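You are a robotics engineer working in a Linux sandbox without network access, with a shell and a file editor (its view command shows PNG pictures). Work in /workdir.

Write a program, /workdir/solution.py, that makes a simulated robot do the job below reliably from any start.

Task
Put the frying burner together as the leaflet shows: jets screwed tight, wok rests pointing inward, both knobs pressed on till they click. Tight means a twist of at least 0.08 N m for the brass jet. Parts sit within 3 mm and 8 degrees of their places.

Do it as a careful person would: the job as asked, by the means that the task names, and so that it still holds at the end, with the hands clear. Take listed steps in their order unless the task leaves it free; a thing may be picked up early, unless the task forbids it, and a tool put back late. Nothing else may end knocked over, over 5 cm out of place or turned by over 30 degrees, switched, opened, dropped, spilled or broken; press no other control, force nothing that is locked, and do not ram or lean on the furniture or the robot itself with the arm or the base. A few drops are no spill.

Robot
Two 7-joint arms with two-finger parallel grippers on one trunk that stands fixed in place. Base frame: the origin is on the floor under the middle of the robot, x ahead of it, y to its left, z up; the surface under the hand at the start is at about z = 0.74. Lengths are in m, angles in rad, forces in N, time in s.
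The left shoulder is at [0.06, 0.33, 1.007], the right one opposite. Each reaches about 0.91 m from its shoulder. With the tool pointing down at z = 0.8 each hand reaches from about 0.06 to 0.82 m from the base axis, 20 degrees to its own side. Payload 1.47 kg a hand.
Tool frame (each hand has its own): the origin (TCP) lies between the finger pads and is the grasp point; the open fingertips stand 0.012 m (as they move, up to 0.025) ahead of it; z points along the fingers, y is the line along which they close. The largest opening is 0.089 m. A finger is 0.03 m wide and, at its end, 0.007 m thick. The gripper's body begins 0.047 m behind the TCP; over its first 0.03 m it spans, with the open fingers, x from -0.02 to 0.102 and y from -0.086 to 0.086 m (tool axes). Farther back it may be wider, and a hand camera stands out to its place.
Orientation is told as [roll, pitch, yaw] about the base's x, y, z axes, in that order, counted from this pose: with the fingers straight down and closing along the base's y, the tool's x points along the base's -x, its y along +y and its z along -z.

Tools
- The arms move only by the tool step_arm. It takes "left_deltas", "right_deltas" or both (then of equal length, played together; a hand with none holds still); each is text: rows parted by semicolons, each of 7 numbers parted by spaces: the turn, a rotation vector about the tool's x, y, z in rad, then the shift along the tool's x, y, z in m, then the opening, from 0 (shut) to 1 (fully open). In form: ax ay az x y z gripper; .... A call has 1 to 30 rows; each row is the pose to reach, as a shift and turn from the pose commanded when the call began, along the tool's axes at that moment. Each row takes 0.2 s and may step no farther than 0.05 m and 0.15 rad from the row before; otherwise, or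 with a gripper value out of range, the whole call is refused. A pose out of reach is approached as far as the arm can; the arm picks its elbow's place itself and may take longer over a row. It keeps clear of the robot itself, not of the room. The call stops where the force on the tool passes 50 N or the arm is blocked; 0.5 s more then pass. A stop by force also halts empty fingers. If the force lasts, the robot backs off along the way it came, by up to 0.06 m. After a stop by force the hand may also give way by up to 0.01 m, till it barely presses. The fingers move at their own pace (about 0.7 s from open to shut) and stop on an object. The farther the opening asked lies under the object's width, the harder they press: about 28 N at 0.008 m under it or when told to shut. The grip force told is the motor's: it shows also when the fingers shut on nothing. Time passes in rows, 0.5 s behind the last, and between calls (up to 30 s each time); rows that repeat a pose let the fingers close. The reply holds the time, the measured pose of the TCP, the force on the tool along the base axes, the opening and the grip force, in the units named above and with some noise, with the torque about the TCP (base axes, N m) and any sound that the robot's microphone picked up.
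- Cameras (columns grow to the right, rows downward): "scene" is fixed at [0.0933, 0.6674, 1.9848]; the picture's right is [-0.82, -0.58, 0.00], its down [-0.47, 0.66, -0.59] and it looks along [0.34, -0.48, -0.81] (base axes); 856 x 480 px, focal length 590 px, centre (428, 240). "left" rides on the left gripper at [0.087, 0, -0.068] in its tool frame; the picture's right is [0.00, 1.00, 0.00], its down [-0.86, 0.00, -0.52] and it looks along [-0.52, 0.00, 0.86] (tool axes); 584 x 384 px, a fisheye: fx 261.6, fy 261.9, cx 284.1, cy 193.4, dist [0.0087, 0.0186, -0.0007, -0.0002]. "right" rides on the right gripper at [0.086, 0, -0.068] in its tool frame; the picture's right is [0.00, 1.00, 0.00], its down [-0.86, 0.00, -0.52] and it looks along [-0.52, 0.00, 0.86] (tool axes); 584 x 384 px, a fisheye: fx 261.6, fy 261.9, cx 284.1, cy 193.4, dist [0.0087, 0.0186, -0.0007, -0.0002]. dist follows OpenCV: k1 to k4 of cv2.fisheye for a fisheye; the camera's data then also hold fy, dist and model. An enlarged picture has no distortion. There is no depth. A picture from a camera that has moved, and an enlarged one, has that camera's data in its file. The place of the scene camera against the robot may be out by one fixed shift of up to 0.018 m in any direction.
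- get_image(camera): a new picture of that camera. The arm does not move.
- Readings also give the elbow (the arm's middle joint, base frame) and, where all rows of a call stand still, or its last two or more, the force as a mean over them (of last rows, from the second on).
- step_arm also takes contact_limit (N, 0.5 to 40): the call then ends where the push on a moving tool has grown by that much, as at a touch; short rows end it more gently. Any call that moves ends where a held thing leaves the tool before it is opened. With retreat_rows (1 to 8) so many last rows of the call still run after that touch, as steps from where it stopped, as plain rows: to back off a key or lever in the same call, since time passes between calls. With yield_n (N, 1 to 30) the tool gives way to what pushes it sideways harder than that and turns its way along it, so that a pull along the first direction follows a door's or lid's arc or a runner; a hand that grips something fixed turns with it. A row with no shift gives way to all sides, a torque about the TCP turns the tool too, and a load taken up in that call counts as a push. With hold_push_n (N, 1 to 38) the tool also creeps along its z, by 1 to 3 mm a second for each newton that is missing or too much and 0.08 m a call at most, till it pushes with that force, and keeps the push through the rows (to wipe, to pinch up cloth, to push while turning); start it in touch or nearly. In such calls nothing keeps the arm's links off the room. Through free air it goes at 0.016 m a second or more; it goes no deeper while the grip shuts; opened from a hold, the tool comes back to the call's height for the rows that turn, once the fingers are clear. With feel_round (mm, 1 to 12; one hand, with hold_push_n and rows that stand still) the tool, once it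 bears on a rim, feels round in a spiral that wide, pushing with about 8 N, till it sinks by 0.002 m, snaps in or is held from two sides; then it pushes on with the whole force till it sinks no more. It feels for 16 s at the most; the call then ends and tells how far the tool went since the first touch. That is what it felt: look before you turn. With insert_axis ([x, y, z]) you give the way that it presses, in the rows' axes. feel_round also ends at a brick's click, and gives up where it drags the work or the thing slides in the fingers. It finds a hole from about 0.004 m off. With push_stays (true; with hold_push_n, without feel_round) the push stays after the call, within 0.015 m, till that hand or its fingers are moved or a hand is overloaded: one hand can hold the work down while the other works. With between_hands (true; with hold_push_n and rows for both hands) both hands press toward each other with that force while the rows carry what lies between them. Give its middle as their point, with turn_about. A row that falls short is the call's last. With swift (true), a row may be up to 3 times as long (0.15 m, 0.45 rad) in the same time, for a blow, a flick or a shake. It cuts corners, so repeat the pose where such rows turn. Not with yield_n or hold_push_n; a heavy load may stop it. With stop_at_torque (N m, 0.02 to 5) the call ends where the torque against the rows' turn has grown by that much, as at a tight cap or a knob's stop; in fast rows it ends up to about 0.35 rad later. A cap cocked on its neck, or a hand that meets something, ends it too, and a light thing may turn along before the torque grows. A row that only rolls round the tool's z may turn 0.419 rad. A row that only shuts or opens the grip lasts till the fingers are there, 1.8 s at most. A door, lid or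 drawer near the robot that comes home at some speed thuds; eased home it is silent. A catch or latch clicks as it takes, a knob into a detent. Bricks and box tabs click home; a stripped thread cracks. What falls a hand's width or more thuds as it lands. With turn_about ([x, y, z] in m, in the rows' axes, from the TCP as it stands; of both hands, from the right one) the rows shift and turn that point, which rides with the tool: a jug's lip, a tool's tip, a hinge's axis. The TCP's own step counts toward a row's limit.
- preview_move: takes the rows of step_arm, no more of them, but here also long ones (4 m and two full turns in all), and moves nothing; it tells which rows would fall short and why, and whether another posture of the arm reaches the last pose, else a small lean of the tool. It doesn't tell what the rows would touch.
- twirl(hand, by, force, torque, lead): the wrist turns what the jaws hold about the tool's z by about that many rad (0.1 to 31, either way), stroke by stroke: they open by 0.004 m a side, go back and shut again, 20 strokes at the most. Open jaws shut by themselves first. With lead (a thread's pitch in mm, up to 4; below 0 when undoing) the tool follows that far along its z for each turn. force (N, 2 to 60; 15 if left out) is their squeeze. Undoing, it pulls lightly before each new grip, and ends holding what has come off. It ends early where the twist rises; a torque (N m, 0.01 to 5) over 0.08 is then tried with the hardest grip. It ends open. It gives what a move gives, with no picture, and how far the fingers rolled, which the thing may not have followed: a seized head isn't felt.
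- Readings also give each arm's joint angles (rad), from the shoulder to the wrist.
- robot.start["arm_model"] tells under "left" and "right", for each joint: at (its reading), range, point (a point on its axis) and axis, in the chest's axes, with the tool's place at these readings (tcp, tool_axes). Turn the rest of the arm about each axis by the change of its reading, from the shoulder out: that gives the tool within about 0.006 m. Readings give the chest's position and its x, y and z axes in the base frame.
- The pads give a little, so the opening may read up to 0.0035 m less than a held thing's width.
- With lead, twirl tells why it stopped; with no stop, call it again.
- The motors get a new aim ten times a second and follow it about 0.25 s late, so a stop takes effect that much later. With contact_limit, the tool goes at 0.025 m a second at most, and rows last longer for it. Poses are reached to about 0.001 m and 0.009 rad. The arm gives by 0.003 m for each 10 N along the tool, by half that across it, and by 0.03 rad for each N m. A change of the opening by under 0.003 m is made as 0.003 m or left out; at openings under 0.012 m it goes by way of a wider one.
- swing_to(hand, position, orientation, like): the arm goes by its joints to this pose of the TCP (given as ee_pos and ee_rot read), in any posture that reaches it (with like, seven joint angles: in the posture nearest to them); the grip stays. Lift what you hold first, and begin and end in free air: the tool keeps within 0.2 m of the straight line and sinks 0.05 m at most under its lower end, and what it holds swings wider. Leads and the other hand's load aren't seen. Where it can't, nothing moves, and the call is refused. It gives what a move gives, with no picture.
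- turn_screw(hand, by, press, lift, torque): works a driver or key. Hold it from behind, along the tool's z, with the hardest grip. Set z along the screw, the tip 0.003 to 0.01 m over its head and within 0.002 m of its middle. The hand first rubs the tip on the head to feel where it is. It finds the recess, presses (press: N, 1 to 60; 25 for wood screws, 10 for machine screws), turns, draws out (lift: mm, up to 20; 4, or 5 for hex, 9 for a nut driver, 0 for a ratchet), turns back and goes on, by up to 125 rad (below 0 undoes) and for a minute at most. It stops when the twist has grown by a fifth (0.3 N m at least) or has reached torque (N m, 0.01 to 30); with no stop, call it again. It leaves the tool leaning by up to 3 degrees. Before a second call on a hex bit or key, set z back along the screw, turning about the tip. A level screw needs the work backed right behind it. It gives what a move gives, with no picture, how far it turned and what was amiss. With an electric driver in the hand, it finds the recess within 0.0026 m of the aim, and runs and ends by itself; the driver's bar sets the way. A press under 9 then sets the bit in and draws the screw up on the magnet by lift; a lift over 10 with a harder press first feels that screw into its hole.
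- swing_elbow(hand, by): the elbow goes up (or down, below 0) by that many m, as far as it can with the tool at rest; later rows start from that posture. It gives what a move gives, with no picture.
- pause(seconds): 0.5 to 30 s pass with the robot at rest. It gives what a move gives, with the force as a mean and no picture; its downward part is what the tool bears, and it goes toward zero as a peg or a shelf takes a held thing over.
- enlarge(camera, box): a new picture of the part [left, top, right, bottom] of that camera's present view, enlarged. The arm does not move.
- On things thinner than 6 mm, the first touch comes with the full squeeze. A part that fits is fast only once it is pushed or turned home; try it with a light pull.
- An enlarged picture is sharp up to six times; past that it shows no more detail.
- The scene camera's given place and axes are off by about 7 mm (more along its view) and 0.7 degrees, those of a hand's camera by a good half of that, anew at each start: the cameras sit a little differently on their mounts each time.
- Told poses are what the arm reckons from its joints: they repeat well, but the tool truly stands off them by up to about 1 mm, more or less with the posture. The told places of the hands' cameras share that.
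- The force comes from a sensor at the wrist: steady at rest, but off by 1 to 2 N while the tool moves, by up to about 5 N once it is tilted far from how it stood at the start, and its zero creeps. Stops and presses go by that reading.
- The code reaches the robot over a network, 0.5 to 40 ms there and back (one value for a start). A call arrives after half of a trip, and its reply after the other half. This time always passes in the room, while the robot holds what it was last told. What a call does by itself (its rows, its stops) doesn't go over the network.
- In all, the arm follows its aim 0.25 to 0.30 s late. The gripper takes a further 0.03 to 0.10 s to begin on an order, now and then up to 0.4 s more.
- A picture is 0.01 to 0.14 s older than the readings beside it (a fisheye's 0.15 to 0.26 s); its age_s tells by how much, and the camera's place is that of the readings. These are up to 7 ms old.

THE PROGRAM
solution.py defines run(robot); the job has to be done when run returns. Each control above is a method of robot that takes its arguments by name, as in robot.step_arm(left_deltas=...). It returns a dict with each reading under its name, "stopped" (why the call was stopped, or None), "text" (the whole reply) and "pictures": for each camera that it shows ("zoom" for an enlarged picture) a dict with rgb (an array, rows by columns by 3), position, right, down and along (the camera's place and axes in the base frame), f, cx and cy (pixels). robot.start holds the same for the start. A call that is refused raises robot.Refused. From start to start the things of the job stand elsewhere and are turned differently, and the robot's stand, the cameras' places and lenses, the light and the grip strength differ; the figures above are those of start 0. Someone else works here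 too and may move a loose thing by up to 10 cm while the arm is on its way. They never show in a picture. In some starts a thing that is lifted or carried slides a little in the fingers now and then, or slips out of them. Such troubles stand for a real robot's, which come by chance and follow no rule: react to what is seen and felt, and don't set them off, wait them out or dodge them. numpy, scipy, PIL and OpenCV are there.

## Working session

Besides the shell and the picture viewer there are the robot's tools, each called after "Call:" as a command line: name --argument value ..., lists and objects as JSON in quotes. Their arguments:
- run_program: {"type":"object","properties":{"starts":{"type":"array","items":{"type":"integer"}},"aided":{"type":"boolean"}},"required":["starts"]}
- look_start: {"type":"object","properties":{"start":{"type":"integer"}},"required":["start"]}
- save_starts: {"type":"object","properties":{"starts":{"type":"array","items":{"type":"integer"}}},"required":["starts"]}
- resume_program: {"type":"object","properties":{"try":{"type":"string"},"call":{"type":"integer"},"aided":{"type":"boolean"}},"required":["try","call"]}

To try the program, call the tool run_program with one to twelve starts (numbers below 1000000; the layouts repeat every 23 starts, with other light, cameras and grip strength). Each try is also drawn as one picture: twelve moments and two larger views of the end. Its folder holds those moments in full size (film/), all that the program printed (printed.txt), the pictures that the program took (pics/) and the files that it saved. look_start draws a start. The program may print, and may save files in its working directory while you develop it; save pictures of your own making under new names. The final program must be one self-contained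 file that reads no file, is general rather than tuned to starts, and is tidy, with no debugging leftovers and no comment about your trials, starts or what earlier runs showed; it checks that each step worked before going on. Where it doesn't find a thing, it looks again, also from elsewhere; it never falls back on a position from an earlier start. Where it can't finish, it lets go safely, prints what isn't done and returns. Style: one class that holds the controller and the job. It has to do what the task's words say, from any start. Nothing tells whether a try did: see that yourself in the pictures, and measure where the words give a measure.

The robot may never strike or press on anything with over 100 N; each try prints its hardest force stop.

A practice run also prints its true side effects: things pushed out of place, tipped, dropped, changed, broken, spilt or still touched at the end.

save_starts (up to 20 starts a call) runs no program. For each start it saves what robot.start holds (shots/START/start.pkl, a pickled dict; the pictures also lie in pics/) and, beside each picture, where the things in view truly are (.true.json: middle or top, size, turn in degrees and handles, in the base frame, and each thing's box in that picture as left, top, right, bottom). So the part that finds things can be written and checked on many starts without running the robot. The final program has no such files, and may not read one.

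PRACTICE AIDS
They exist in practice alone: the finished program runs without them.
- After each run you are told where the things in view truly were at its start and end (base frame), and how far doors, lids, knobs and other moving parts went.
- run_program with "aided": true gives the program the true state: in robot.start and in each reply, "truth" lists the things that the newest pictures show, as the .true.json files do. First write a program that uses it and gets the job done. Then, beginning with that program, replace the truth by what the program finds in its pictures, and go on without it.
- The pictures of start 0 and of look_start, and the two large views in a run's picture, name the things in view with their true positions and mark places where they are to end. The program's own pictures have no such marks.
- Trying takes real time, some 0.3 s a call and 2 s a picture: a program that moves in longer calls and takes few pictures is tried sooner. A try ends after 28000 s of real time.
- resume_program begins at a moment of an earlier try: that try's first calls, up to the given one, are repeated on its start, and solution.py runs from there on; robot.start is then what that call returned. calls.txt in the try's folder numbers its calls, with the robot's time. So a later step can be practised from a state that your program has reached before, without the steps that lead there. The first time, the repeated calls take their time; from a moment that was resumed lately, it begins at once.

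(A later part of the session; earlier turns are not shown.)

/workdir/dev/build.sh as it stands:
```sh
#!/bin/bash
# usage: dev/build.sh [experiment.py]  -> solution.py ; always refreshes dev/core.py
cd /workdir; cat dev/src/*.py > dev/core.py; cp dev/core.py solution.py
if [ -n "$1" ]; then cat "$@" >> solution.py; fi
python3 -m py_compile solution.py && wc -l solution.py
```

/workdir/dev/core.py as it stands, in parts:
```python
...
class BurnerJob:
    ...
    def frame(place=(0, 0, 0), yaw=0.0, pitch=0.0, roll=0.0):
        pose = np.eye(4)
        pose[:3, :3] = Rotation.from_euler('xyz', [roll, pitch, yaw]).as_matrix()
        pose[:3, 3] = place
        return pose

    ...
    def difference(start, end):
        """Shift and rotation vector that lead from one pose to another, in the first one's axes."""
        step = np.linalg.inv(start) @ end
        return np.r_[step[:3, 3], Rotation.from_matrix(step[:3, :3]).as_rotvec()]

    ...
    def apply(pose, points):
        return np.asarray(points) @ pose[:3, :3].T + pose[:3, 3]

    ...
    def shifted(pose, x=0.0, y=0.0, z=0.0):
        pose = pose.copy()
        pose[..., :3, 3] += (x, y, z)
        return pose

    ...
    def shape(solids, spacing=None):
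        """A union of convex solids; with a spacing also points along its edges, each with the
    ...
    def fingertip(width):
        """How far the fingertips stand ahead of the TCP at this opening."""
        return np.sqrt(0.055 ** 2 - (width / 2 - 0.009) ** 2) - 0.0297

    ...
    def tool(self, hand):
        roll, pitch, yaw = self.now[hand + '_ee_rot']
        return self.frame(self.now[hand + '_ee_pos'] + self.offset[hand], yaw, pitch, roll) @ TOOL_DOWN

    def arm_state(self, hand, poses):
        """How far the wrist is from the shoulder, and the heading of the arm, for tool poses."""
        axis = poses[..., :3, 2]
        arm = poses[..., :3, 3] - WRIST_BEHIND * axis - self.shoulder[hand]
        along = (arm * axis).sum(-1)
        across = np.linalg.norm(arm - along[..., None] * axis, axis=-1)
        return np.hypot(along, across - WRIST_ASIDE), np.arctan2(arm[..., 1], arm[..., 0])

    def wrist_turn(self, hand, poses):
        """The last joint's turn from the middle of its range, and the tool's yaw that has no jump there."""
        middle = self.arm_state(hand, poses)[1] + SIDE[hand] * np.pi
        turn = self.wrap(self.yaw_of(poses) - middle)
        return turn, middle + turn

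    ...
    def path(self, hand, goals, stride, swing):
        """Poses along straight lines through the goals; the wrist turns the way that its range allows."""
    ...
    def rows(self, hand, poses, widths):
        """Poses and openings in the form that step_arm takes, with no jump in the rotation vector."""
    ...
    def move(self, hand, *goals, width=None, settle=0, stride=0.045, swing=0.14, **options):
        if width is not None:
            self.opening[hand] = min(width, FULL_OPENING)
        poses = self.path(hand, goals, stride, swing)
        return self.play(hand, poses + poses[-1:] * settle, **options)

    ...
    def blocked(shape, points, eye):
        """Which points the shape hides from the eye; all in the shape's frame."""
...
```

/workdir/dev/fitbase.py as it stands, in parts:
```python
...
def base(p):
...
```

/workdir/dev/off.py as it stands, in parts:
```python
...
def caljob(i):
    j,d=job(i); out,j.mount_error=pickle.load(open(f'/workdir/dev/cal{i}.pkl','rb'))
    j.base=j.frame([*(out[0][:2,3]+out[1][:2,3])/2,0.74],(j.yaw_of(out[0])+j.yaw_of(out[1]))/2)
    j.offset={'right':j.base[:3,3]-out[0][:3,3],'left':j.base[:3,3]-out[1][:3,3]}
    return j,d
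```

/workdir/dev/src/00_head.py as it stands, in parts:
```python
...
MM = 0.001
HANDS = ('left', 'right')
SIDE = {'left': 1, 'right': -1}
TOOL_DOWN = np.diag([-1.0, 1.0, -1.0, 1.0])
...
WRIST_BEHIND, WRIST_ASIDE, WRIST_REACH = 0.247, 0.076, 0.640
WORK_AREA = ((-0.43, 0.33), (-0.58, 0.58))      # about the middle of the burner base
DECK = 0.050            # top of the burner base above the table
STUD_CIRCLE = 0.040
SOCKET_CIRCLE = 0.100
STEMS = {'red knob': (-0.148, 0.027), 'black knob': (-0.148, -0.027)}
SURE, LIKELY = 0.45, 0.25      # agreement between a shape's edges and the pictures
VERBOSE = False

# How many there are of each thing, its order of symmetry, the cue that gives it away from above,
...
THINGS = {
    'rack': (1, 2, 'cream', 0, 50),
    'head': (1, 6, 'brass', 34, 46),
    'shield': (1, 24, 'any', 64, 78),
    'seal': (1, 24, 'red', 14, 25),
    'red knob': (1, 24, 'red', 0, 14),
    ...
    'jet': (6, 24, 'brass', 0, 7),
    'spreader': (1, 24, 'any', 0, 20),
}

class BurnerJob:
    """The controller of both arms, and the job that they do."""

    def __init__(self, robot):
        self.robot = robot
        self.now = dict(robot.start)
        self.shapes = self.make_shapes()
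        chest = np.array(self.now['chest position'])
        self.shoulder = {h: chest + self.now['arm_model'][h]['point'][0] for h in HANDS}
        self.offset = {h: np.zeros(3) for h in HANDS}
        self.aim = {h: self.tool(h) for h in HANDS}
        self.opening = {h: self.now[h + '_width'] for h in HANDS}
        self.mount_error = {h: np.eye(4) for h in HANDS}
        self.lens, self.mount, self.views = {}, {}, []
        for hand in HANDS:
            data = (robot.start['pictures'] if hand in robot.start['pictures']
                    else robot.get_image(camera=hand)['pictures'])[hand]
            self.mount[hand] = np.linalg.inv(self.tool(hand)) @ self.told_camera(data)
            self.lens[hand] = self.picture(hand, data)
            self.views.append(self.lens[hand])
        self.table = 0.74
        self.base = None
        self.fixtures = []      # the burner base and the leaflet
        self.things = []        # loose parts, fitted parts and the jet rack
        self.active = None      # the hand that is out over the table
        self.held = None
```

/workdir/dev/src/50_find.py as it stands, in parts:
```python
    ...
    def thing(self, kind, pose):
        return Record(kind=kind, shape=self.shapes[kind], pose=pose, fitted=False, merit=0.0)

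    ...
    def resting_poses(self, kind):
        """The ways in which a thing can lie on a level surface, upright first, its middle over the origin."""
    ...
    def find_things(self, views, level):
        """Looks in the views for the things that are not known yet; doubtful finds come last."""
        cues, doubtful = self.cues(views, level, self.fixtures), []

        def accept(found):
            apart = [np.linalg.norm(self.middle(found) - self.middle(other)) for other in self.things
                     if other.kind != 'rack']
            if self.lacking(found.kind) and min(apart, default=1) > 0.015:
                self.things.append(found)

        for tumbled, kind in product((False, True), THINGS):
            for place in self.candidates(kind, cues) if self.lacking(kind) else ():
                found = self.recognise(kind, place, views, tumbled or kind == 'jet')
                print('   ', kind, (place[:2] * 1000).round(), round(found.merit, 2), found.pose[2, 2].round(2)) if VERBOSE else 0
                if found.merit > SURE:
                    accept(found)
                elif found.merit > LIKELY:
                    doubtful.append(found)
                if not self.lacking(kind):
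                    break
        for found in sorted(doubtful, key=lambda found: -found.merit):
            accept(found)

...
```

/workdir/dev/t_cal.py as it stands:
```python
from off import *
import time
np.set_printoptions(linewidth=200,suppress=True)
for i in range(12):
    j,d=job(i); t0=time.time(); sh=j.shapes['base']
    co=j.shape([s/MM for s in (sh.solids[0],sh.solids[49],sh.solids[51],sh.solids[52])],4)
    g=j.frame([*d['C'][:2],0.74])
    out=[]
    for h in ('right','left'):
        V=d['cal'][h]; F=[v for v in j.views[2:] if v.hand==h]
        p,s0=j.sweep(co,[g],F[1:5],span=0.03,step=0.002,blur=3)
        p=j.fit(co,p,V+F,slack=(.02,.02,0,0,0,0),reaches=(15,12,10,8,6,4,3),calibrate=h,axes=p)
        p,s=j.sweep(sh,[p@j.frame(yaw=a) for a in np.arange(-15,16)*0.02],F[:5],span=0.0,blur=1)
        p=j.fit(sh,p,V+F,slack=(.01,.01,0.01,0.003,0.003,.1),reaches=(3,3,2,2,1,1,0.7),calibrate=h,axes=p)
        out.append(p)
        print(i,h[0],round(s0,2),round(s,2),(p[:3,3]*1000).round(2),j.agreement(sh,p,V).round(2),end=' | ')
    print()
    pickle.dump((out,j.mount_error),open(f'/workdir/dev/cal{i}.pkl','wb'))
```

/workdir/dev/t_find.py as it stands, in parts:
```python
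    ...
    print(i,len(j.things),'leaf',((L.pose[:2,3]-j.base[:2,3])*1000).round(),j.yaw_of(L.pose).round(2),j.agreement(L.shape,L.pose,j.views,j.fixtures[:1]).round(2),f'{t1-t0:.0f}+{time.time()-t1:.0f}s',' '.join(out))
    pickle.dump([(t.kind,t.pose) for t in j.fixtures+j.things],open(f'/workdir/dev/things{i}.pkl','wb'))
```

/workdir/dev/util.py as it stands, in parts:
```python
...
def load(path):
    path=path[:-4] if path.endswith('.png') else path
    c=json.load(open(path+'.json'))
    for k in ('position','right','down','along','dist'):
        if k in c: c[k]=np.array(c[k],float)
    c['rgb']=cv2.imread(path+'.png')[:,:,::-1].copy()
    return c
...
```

```bash
cd /workdir
python3 - <<'EOF'
p='/workdir/dev/src/00_head.py'; s=open(p).read()
s=s.replace("VERBOSE = False\n","VERBOSE = False  # DEV\n")
s=s.replace("""

class BurnerJob""","""
# Ways to grip: the point between the pads (mm), the turns of the fingers round the part and their
# roll (degrees), the width and how far the fingertips reach past the point (mm), and a handicap.
# Grips with a handicap of MAKESHIFT serve only to get a part out of a tight spot.
MAKESHIFT = 3.0
KNOB_GRIPS = [((0, 0, 26), (0,), 0, 34, (6, 9), 0)]
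GRIPS = {
    'seal': [((0, 0, 4.5), (0,), 0, 50, (2.8,), 0)],
    'head': [((0, 0, 28), range(0, 60, 15), 0, 32, (9, 5), 0), ((40, 0, 21.5), range(0, 360, 30), 0, 8, (4.5,), MAKESHIFT)],
    'jet': [((0, 0, 21.5), (0,), 0, 16, (5, 8), 0), ((0, 0, 15.5), (0,), 90, 31, (6,), MAKESHIFT)],
    'spreader': [((0, 0, 23.5), (0,), 0, 50, (7, 4), 0)],
    'shield': [((0, 71, 33), (0, 180), 0, 4.4, (11, 7), 0)],
    'rest': [((0, 0, 60), (0, 180), 0, 11.8, (14, 7), 0), ((12.9, 0, 51), (90, 270), 0, 53.7, (6, 4), 0.6)],
    'red knob': KNOB_GRIPS,
    'black knob': KNOB_GRIPS,
}
LEANS = (0, 5, 10, 15, 20, 27, 35, 45, 55, 70, 90, 110, 135, 180)


class BurnerJob""")
open(p,'w').write(s)
p='/workdir/dev/src/50_find.py'; s=open(p).read()
s=s.replace("if VERBOSE else 0","if VERBOSE else 0  # DEV")
s=s.replace("pose=pose, fitted=False, merit=0.0)","pose=pose, host=None, merit=0.0)")
open(p,'w').write(s)
EOF
cat > dev/src/60_plan.py <<'EOF'

    # ------------------------------------------------------------------ planning

    def relief(self, without=None):
        """Height maps of all that stands on the table, in cells of a millimetre: a close-fitting
        one for the fingers and a widened one for the rest of the hand."""
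        origin = self.base[:2, 3] - (0.7, 0.9)
        heights = np.full((1200, 1800), self.table, np.float32)
        for thing in self.fixtures + self.things:
            if thing is without or thing is self.held:
                continue
            for solid, planes in zip(thing.shape.solids, thing.shape.planes):
                corners = self.apply(thing.pose, solid)
                cells = (corners[:, :2] - origin) / MM
                low, high = np.int32(cells.min(0)), np.int32(cells.max(0)) + 2
                if (low < 0).any() or (high > heights.shape).any():
                    continue
                covered = np.zeros(high - low, np.uint8)
                cv2.fillConvexPoly(covered, cv2.convexHull(np.int32((cells - low)[:, ::-1] * 16)), 1, shift=4)
                x, y = (origin[k] + np.arange(low[k], high[k]) * MM for k in (0, 1))
                top = np.full(covered.shape, corners[:, 2].max())
                for a, b, c, d in planes @ np.linalg.inv(thing.pose):
                    if 0.3 < c < 0.999 and len(planes) < 12:
                        top = np.minimum(top, -(a * x[:, None] + b * y + d) / c)
                patch = heights[low[0]:high[0], low[1]:high[1]]
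                np.maximum(patch, top * covered, out=patch, casting='unsafe')
        fine, wide = (cv2.dilate(heights, cv2.getStructuringElement(cv2.MORPH_ELLIPSE, (k, k))) for k in (3, 17))
        return Record(origin=origin, fine=fine, wide=wide)

    @staticmethod
    def sunk(relief, heights, points):
        """How deep the deepest of some points lies in a height map."""
        cells = np.clip(np.int32((points[..., :2] - relief.origin) / MM + 0.5), 0, np.array(heights.shape) - 1)
        return (heights[cells[..., 0], cells[..., 1]] - points[..., 2]).max(-1)

    @staticmethod
    def skin(xs, ys, zs, spacing):
        """Points on the faces of a block, given in mm."""
        lines = [np.linspace(*span, int(np.ceil((span[1] - span[0]) / spacing)) + 1) for span in (xs, ys, zs)]
        points = np.stack(np.meshgrid(*lines), -1).reshape(-1, 3)
        return points[((points == points.min(0)) | (points == points.max(0))).any(1)] * MM

    def hull(self, width, gap):
        """Points on a hand that is open by a gap on each side of a width: on the fingers, on two
        looser sleeves round them, and on the rest of the hand."""
        key = round(width, 4), gap
        if key not in self.hulls:
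            tip, pad = max(self.fingertip(width), self.fingertip(width + 2 * gap)) / MM, (width / 2 + gap) / MM
            parts = [np.vstack([self.skin((-15 - more, 15 + more), (pad, pad + 7.2 + more), (tip - 14, tip), step),
                                self.skin((-15 - more, 15 + more), (pad, pad + 7.2 + more), (tip - 46, tip - 17), 5),
                                self.skin((-9 - more, 9 + more), (pad + 8, pad + 13.7 + more), (tip - 46, tip - 12), 4)])
                     for more, step in ((0, 2.5), (2, 4), (5, 4))]
            parts.append(np.vstack([self.skin((-14, 14), (0, pad + 20), (-60, tip - 44), 10),
                                    self.skin((-14, 14), (0, pad + 36), (-60, tip - 53), 10),
                                    self.skin((-14, 14), (0, pad + 50), (-90, tip - 63), 10),
                                    self.skin((-27, 27), (0, 55), (-150, -47), 12),
                                    self.skin((-58, -33), (0, 25), (-140, -78), 12),
                                    self.skin((68, 112), (0, 24), (-112, -59), 12),
                                    self.skin((20, 112), (0, 15), (-170, -112), 15),
                                    self.skin((-42, 42), (0, 42), (-290, -150), 21)]))
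            self.hulls[key] = [np.float32(np.vstack([part, part * (1, -1, 1)])) for part in parts]
        return self.hulls[key]

    @staticmethod
    def spread(poses, points):
        """The points as each of the poses places them."""
        return points @ np.float32(poses[:, :3, :3]).transpose(0, 2, 1) + np.float32(poses[:, None, :3, 3])

    def crowding(self, relief, poses, width, gap):
        """The cost of lowering the open hand into each pose; infinite where it would touch something."""
        fingers, sleeve, loose_sleeve, body = self.hull(width, gap)
        costs = np.full(len(poses), np.inf)
        clear = np.flatnonzero((poses[:, 2, 2] < -0.55) & (np.abs(poses[:, 2, 1]) < 0.14))
        clear = clear[self.sunk(relief, relief.fine, self.spread(poses[clear], fingers)) < -0.0008]
        near = [self.sunk(relief, relief.fine, self.spread(poses[clear], points)) > 0.002 for points in (sleeve, loose_sleeve)]
        room = -self.sunk(relief, relief.wide, self.spread(poses[clear], body))
        costs[clear] = np.where(room > 0.002, 0.5 * near[0] + 0.2 * near[1] + 20 * np.maximum(0.02 - room, 0), np.inf)
        return costs

    def strain(self, hand, relief, poses):
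        """The cost of each pose to an arm; infinite where it is out of reach or the wrist is too low."""
        stretch = np.maximum(*(self.arm_state(hand, self.shifted(poses, z=rise))[0] for rise in (0, 0.04)))
        axis, turn = poses[:, :3, 2], np.abs(self.wrist_turn(hand, poses)[0])
        tilt = np.arccos(np.clip(-axis[:, 2], -1, 1))
        flange = poses[:, :3, 3] - WRIST_BEHIND * axis
        across = np.cross(axis, np.cross(self.shoulder[hand] - flange, axis))
        wrist = flange + WRIST_ASIDE * across / np.linalg.norm(across, axis=1, keepdims=True)
        low = self.sunk(relief, relief.wide, wrist[:, None] + self.skin((-75, 75), (-75, 75), (-60, -59), 15)) > 0
        costs = 0.04 * turn + 25 * np.maximum(stretch - WRIST_REACH + 0.015, 0) + 0.8 * tilt ** 2
        costs += 3 * np.maximum(-SIDE[hand] * poses[:, 1, 3] - 0.1, 0) + 5 * np.maximum(0.3 - stretch, 0)
        return np.where((stretch > WRIST_REACH) | (turn > np.pi - 0.4 - 0.6 * tilt) | low, np.inf, costs)

    def grip_pose(self, middle, width, depth, lean=0.0, yaw=0.0, roll=0.0, aside=0.0):
        """The tool's pose when a point lies between the pads, that far aside and behind the fingertips."""
        return (self.frame(middle, yaw, 0, roll) @ self.frame(pitch=lean) @ TOOL_DOWN
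                @ self.frame((-aside, 0, depth - self.fingertip(width))))

    def grips(self, kind):
        """All ways to grip a kind of part, the handiest first."""
        grips = []
        for middle, yaws, roll, width, depths, handicap in GRIPS[kind]:
            leans = np.radians(sorted({*LEANS, *(-lean for lean in LEANS)}))
            for yaw, depth, lean, aside in product(np.radians(yaws), depths, leans, (0, 5, -5, 10, -10)):
                pose = self.grip_pose(np.array(middle) * MM, width * MM, depth * MM, lean, yaw, np.radians(roll), aside * MM)
                cost = handicap + 0.15 * depths.index(depth) + 0.004 * aside ** 2 + min(abs(lean), 1)
                grips.append(Record(pose=pose, width=width * MM, cost=cost, makeshift=handicap == MAKESHIFT))
        return sorted(grips, key=lambda grip: grip.cost)

    def alike(self, kind, pose):
        """The poses that are the same to the fingers, by the part's symmetry."""
        count, axis = THINGS[kind][1], pose[:3, 2]
        if count == 24 and abs(axis[2]) < 0.95:
            pose = self.frame(pose[:3, 3], np.arctan2(axis[1], axis[0]), np.arccos(axis[2]))
        return np.array([pose @ self.frame(yaw=k * 2 * np.pi / count) for k in range(count)])

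    def plans(self, part, goals=None, makeshift=False):
        """Ways to take a part and to bring it into one of the goal poses with the same grip, best first."""
        relief, cleared, starts, plans = self.relief(), self.relief(part), self.alike(part.kind, part.pose), []
        for grip in self.grips(part.kind):
            if grip.makeshift and not makeshift or len(plans) > 8 and grip.cost > min(plan.cost for plan in plans):
                break
            ends = []
            for poses, heights in ((starts, relief), (goals, cleared))[:1 if goals is None else 2]:
                poses = poses @ grip.pose
                costs = np.array([self.crowding(heights, poses, grip.width, gap) + extra for gap, extra in GAPS])
                ends.append((poses, costs.min(0), costs.argmin(0)))
                if np.isinf(costs).all():
                    break
            else:
                for hand in HANDS:
                    take, leave = (costs + self.strain(hand, relief, poses) for poses, costs, _ in (ends[0], ends[-1]))
                    turns = [self.wrist_turn(hand, poses)[0] for poses, _, _ in (ends[0], ends[-1])]
                    costs = take[:, None] + leave + 0.03 * np.abs(turns[0][:, None] - turns[1])
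                    i, k = np.unravel_index(costs.argmin(), costs.shape)
                    if np.isfinite(costs[i, k]):
                        plans.append(Record(
                            hand=hand, part=part, width=grip.width, take=ends[0][0][i], leave=ends[-1][0][k],
                            take_gap=GAPS[ends[0][2][i]][0], leave_gap=GAPS[ends[-1][2][k]][0],
                            cost=costs[i, k] + grip.cost + 0.2 * (hand != self.active)))
        return sorted(plans, key=lambda plan: plan.cost)

    def free_spot(self, part):
        """An empty place on the table that both arms reach easily, not far from a part."""
        relief = self.relief()
        room = cv2.distanceTransform(np.uint8(relief.fine < self.table + 0.002), cv2.DIST_L2, 3) * MM
        x, y = np.meshgrid(*(relief.origin[k] + np.arange(room.shape[k]) * MM for k in (0, 1)), indexing='ij')
        radius = np.linalg.norm(part.shape.corners[:, :2], axis=1).max()
        far = np.maximum(*(np.hypot(x - self.shoulder[hand][0], y - self.shoulder[hand][1]) for hand in HANDS))
        costs = (12 * np.maximum(radius + 0.06 - room, 0) + 2 * np.maximum(far - 0.66, 0)
                 + 0.5 * np.hypot(x - part.pose[0, 3], y - part.pose[1, 3]))
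        costs[(room < radius + 0.015) | (x < self.base[0, 3] - 0.37) | (x > 0.66) | (np.abs(y - self.base[1, 3]) > 0.45)] = np.inf
        cell = np.unravel_index(costs.argmin(), costs.shape)
        return np.array([x[cell], y[cell], self.table])

    def put_down_poses(self, kind, spot, resting):
        return np.array([self.frame(spot, k * np.pi / 12) @ self.alike(kind, resting)[0] for k in range(24)])

    def way_out(self, part):
        """The level shift that takes a part from under the base's disc: zero if it is not there,
        None if the way is blocked."""
        points = self.apply(part.pose, part.shape.points)
        low, centre = points[points[:, 2] < self.table + 0.04], self.base[:3, 3]
        if not len(low) or np.hypot(*(low - centre)[:, :2].T).min() > DISC + 0.003:
            return np.zeros(3)
        relief, radial = self.relief(part), np.arctan2(*(self.middle(part) - centre)[1::-1])
        for angle in radial + np.radians((0, 15, -15, 30, -30, 45, -45, 60, -60)):
            steps = np.arange(0.002, 0.2, 0.002)[:, None, None] * (np.cos(angle), np.sin(angle), 0)
            radii = np.linalg.norm((low + steps - centre)[..., :2], axis=2)
            count = np.argmax(radii.min(1) > DISC + 0.01) + 1
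            swept = (low + steps[:count])[radii[:count] > DISC + 0.004]
            if self.sunk(relief, relief.fine, swept) < 0.002:
                return steps[count - 1, 0]
        return None

    def reaches(self, hand, *goals):
        """Asks the robot whether the hand can go through these poses."""
        poses, stride = [self.aim[hand]] * 31, 0.1
        while len(poses) > 30:
            poses, stride = self.path(hand, goals, stride, 4 * stride), 1.3 * stride
        reply = self.robot.preview_move(**{hand + '_deltas': self.rows(hand, poses, [self.opening[hand]] * len(poses))})
        self.log('preview', reply['text']) if hand + ' hand would fall short' in reply else 0  # DEV
        return hand + ' hand would fall short' not in reply

    def travel(self, hand, goal, width=None):
        """Takes the hand and what it holds up, over all that is in the way, and down into a pose."""
        start, relief = self.aim[hand], self.relief()
        level = self.shifted(goal, z=start[2, 3] - goal[2, 3])
        points = np.vstack([np.vstack(self.hull(opening, 0.002)[2:])[::2] for opening in {self.opening[hand], width or 0.01}])
        if self.held:
            points = np.vstack([points, self.apply(self.in_hand, self.held.shape.points)])
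        sunk = self.sunk(relief, relief.wide, self.spread(np.array(self.path(hand, [level], 0.008, 0.08)), points))
        height = start[2, 3] + sunk.max() + 0.015
        up, over = (self.shifted(pose, z=max(height - pose[2, 3], 0)) for pose in (start, goal))
        careful = dict(stride=0.03, swing=0.12) if self.held else dict(stride=0.06, swing=0.28, swift=True)
        done = (up[2, 3] < start[2, 3] + 0.002 or self.move(hand, up, stride=0.02))
        done = done and self.move(hand, over, width=width, settle=1, **careful)
        if done and over[2, 3] > goal[2, 3] + 0.001:
            done = self.move(hand, goal, stride=0.005, contact_limit=8)
        error = self.difference(goal, self.tool(hand))
        self.log('travel', done, self.now['stopped'], error * 1000) if not done or np.abs(error[:3]).max() > 0.002 else 0  # DEV
        return done and np.linalg.norm(error[:3]) < 0.004 and np.linalg.norm(error[3:]) < 0.03
EOF
python3 - <<'EOF'
p='/workdir/dev/src/00_head.py'; s=open(p).read()
s=s.replace("LEANS = (0,","GAPS = ((0.005, 0.0), (0.0028, 0.35))      # between a part and each open finger, and the cost\nLEANS = (0,")
s=s.replace("DECK = 0.050            # top of the burner base above the table","DECK, DISC = 0.050, 0.127      # height and radius of the burner base")
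s=s.replace("        self.held = None\n","        self.held = None        # the part in the fingers\n        self.in_hand = None     # its pose in the tool frame\n        self.hulls = {}\n")
open(p,'w').write(s)
EOF
dev/build.sh; cat > dev/t_plan.py <<'EOF'
from off import *
import time
np.set_printoptions(linewidth=200,suppress=True)
def seat(j,kind,k=0):
    B=j.base
    H=B@j.frame((0,0,.058),np.pi/6)
    return {'seal':B@j.frame((0,0,.05)),'head':H,'jet':H@j.frame(yaw=k*np.pi/3)@j.frame((.04,0,.014+.003)),'spreader':H@j.frame((0,0,.036)),'shield':B@j.frame((0,0,.05)),
      'rest':B@j.frame(yaw=np.pi/4+k*np.pi/2)@j.frame((.1,0,.05),np.pi),'red knob':B@j.frame((-.148,.027,.036)),'black knob':B@j.frame((-.148,-.027,.036))}[kind]
def tilt(p): return int(round(np.degrees(np.arccos(-p[2,2]))))
for i in map(int,sys.argv[1:]):
    j,d=caljob(i); T=[j.thing(k,p) for k,p in pickle.load(open(f'things{i}.pkl','rb'))]; j.fixtures=T[:3]; j.things=T[3:]
    t0=time.time(); out=[]
    for kind in ('seal','head','jet','spreader','shield','rest','red knob','black knob'):
        for k,t in enumerate([t for t in j.things if t.kind==kind]):
            w=j.way_out(t); tag=''
            if w is None: tag='BLOCKED'
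            elif w.any():
                P=j.plans(t,None,True); tag=f'slide{np.linalg.norm(w)*1000:.0f}'+(f'(w{P[0].width*1000:.0f} c{P[0].cost:.1f})' if P else 'NOGRIP'); t.pose=j.shifted(t.pose,*w)
            g=seat(j,kind,k); P=j.plans(t,j.alike(kind,g))
            if not P:
                s=j.free_spot(t); P=j.plans(t,j.put_down_poses(kind,s,j.resting_poses(kind)[0])); tag+='RELAY'+str(s[:2].round(2))
            if P: p=P[0]; out.append(f'{kind[:3]}{tag}:{p.hand[0]}{p.cost:.1f}'+(f'/{tilt(p.take)}/{tilt(p.leave)}' if tilt(p.take)+tilt(p.leave) else ''))
            else: out.append(f'{kind[:3]}{tag}:NONE')
            t.pose=g
    print(i,round(time.time()-t0),' '.join(out))
EOF
cd dev;  export OMP_NUM_THREADS=1; (timeout 280 python3 t_plan.py 0 1 2 3 4 5 > /tmp/a.txt 2>&1 & timeout 280 python3 t_plan.py 6 7 8 9 10 11 > /tmp/b.txt 2>&1; wait); cat /tmp/a.txt /tmp/b.txt
```

```text
905 solution.py
0 11 sea:l0.4 hea:l0.5/5/5 jet:r0.4/10/10 jet:l0.6 jet:r0.3 jet:r0.3 jet:r0.6/5/5 jetRELAY[ 0.41 -0.18]:NONE spr:l0.3/5/5 shi:l0.7 res:r1.1/20/20 res:r0.8 res:r3.4/35/35 res:r1.0/15/15 red:l0.2 bla:l0.2
1 9 sea:r0.2 hea:l0.5/5/5 jet:r0.4/10/10 jet:r0.5/5/5 jet:r0.3 jet:r0.3 jet:r0.4 jetRELAY[ 0.39 -0.01]:NONE spr:r0.2 shi:l0.7 res:r1.1/20/20 res:r0.6 res:r2.2/15/15 res:r1.0/15/15 red:r0.2 bla:l0.2
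2 15 sea:l0.6/5/5 hea:l0.7/10/10 jet:r0.9/20/20 jet:l0.4/5/5 jet:l0.4 jet:r0.4/5/5 jetRELAY[ 0.5 -0.1]:NONE jet:r1.1/20/20 spr:l0.4/10/10 shi:l0.7 res:r1.9/35/35 res:r2.1/10/10 res:r1.6/20/20 resRELAY[ 0.46 -0.2 ]:r1.0/20/20 red:l0.2 bla:l0.3
3 10 sea:l0.3 heaslide16(w32 c0.6):l0.5/5/5 jet:r0.4/10/10 jet:r0.5/5/5 jet:l0.3 jet:r0.3 jet:r0.4 jet:r0.5/5/5 spr:r0.2 shi:l0.7 res:r1.4/20/20 res:r0.6 res:r0.6 res:r1.0/15/15 red:r0.4 bla:r0.3
4 10 sea:r0.4 heaslide8(w32 c0.6):l0.7/10/10 jet:r0.4/5/5 jet:l0.3/5/5 jet:r0.6/5/5 jet:r0.4 jet:r0.4 jet:r0.4 spr:r0.2 shi:l0.7 res:r1.0/15/15 res:r0.6 res:r0.7 res:r0.8/10/10 red:r0.3 bla:l0.2
5 9 seaRELAY[0.52 0.14]:l0.2 hea:r0.4 jet:r0.2 jet:r0.4/5/5 jet:r0.3 jet:r0.4/10/10 jet:r0.4/5/5 jet:r4.5/46/45 spr:r0.2 shi:l0.7 res:r0.9/10/10 res:r1.0/5/5 res:r0.5 res:r0.7/5/5 red:r0.3 bla:r0.6/5/5
6 11 sea:l0.3 heaslide30(w32 c0.6):l0.5/5/5 jet:r0.4/10/10 jet:l0.4 jet:r0.3 jet:r0.3/5/5 jet:r0.4 jet:r0.5/5/5 spr:l0.6/15/15 shi:l0.7 res:r1.1/20/20 res:r0.6 res:r0.6 resslide14(w12 c0.6):r1.0/15/15 red:l0.2 bla:l0.2
7 13 sea:l0.2 heaslide54(w32 c1.7):l0.4 jet:l0.2 jet:r0.9/15/15 jet:r0.6/10/10 jet:r0.3 jet:r0.5/10/10 jet:r0.8/15/15 spr:l0.2 shi:l0.7 res:r1.9/35/35 res:l0.7/5/5 res:r0.5 resRELAY[ 0.39 -0.07]:r0.7/10/10 red:r0.3 bla:l0.3
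8 9 sea:l0.3 hea:r0.4 jet:r0.4/10/10 jet:r0.5/5/5 jet:r0.3 jet:r0.3/5/5 jet:r0.4 jet:r0.9/20/20 spr:l0.3/5/5 shi:l0.7 res:r1.1/20/20 res:r0.9/10/10 res:r0.6 resslide14(w12 c0.5):r1.0/15/15 red:l0.2 bla:l0.4/5/5
9 14 sea:r0.2 heaslide60(w8 c3.3):l0.5/5/5 jet:r0.4/10/10 jet:r0.5/5/5 jet:r0.3 jet:r0.3 jet:r0.5/5/5 jet:r0.5/5/5 spr:l0.7/10/10 shi:l0.7 res:r1.1/20/20 res:r0.6 resRELAY[ 0.39 -0.24]:r0.9/15/15 res:r1.6/27/27 red:l0.2 bla:r0.3
10 12 sea:l0.3 heaslide8(w32 c0.6):l0.5/5/5 jet:r0.4/10/10 jet:r0.7/10/10 jet:r0.3 jet:r0.3 jet:r0.4 jet:r0.5/5/5 spr:l0.6/10/10 shi:l0.7 res:r1.0/20/20 res:r0.5 resRELAY[ 0.41 -0.13]:NONE res:r2.2/15/15 red:l0.3 bla:l0.2
11 8 sea:l0.2 heaBLOCKED:l0.5 jet:l0.4/5/5 jet:l0.3 jet:l0.3 jet:r0.3 jet:r0.4/5/5 jet:r0.7/10/10 spr:l0.2 shi:l0.7 res:l1.0/15/15 res:r0.6 res:r0.5 res:r3.5/35/35 red:r0.2 bla:l0.2
```

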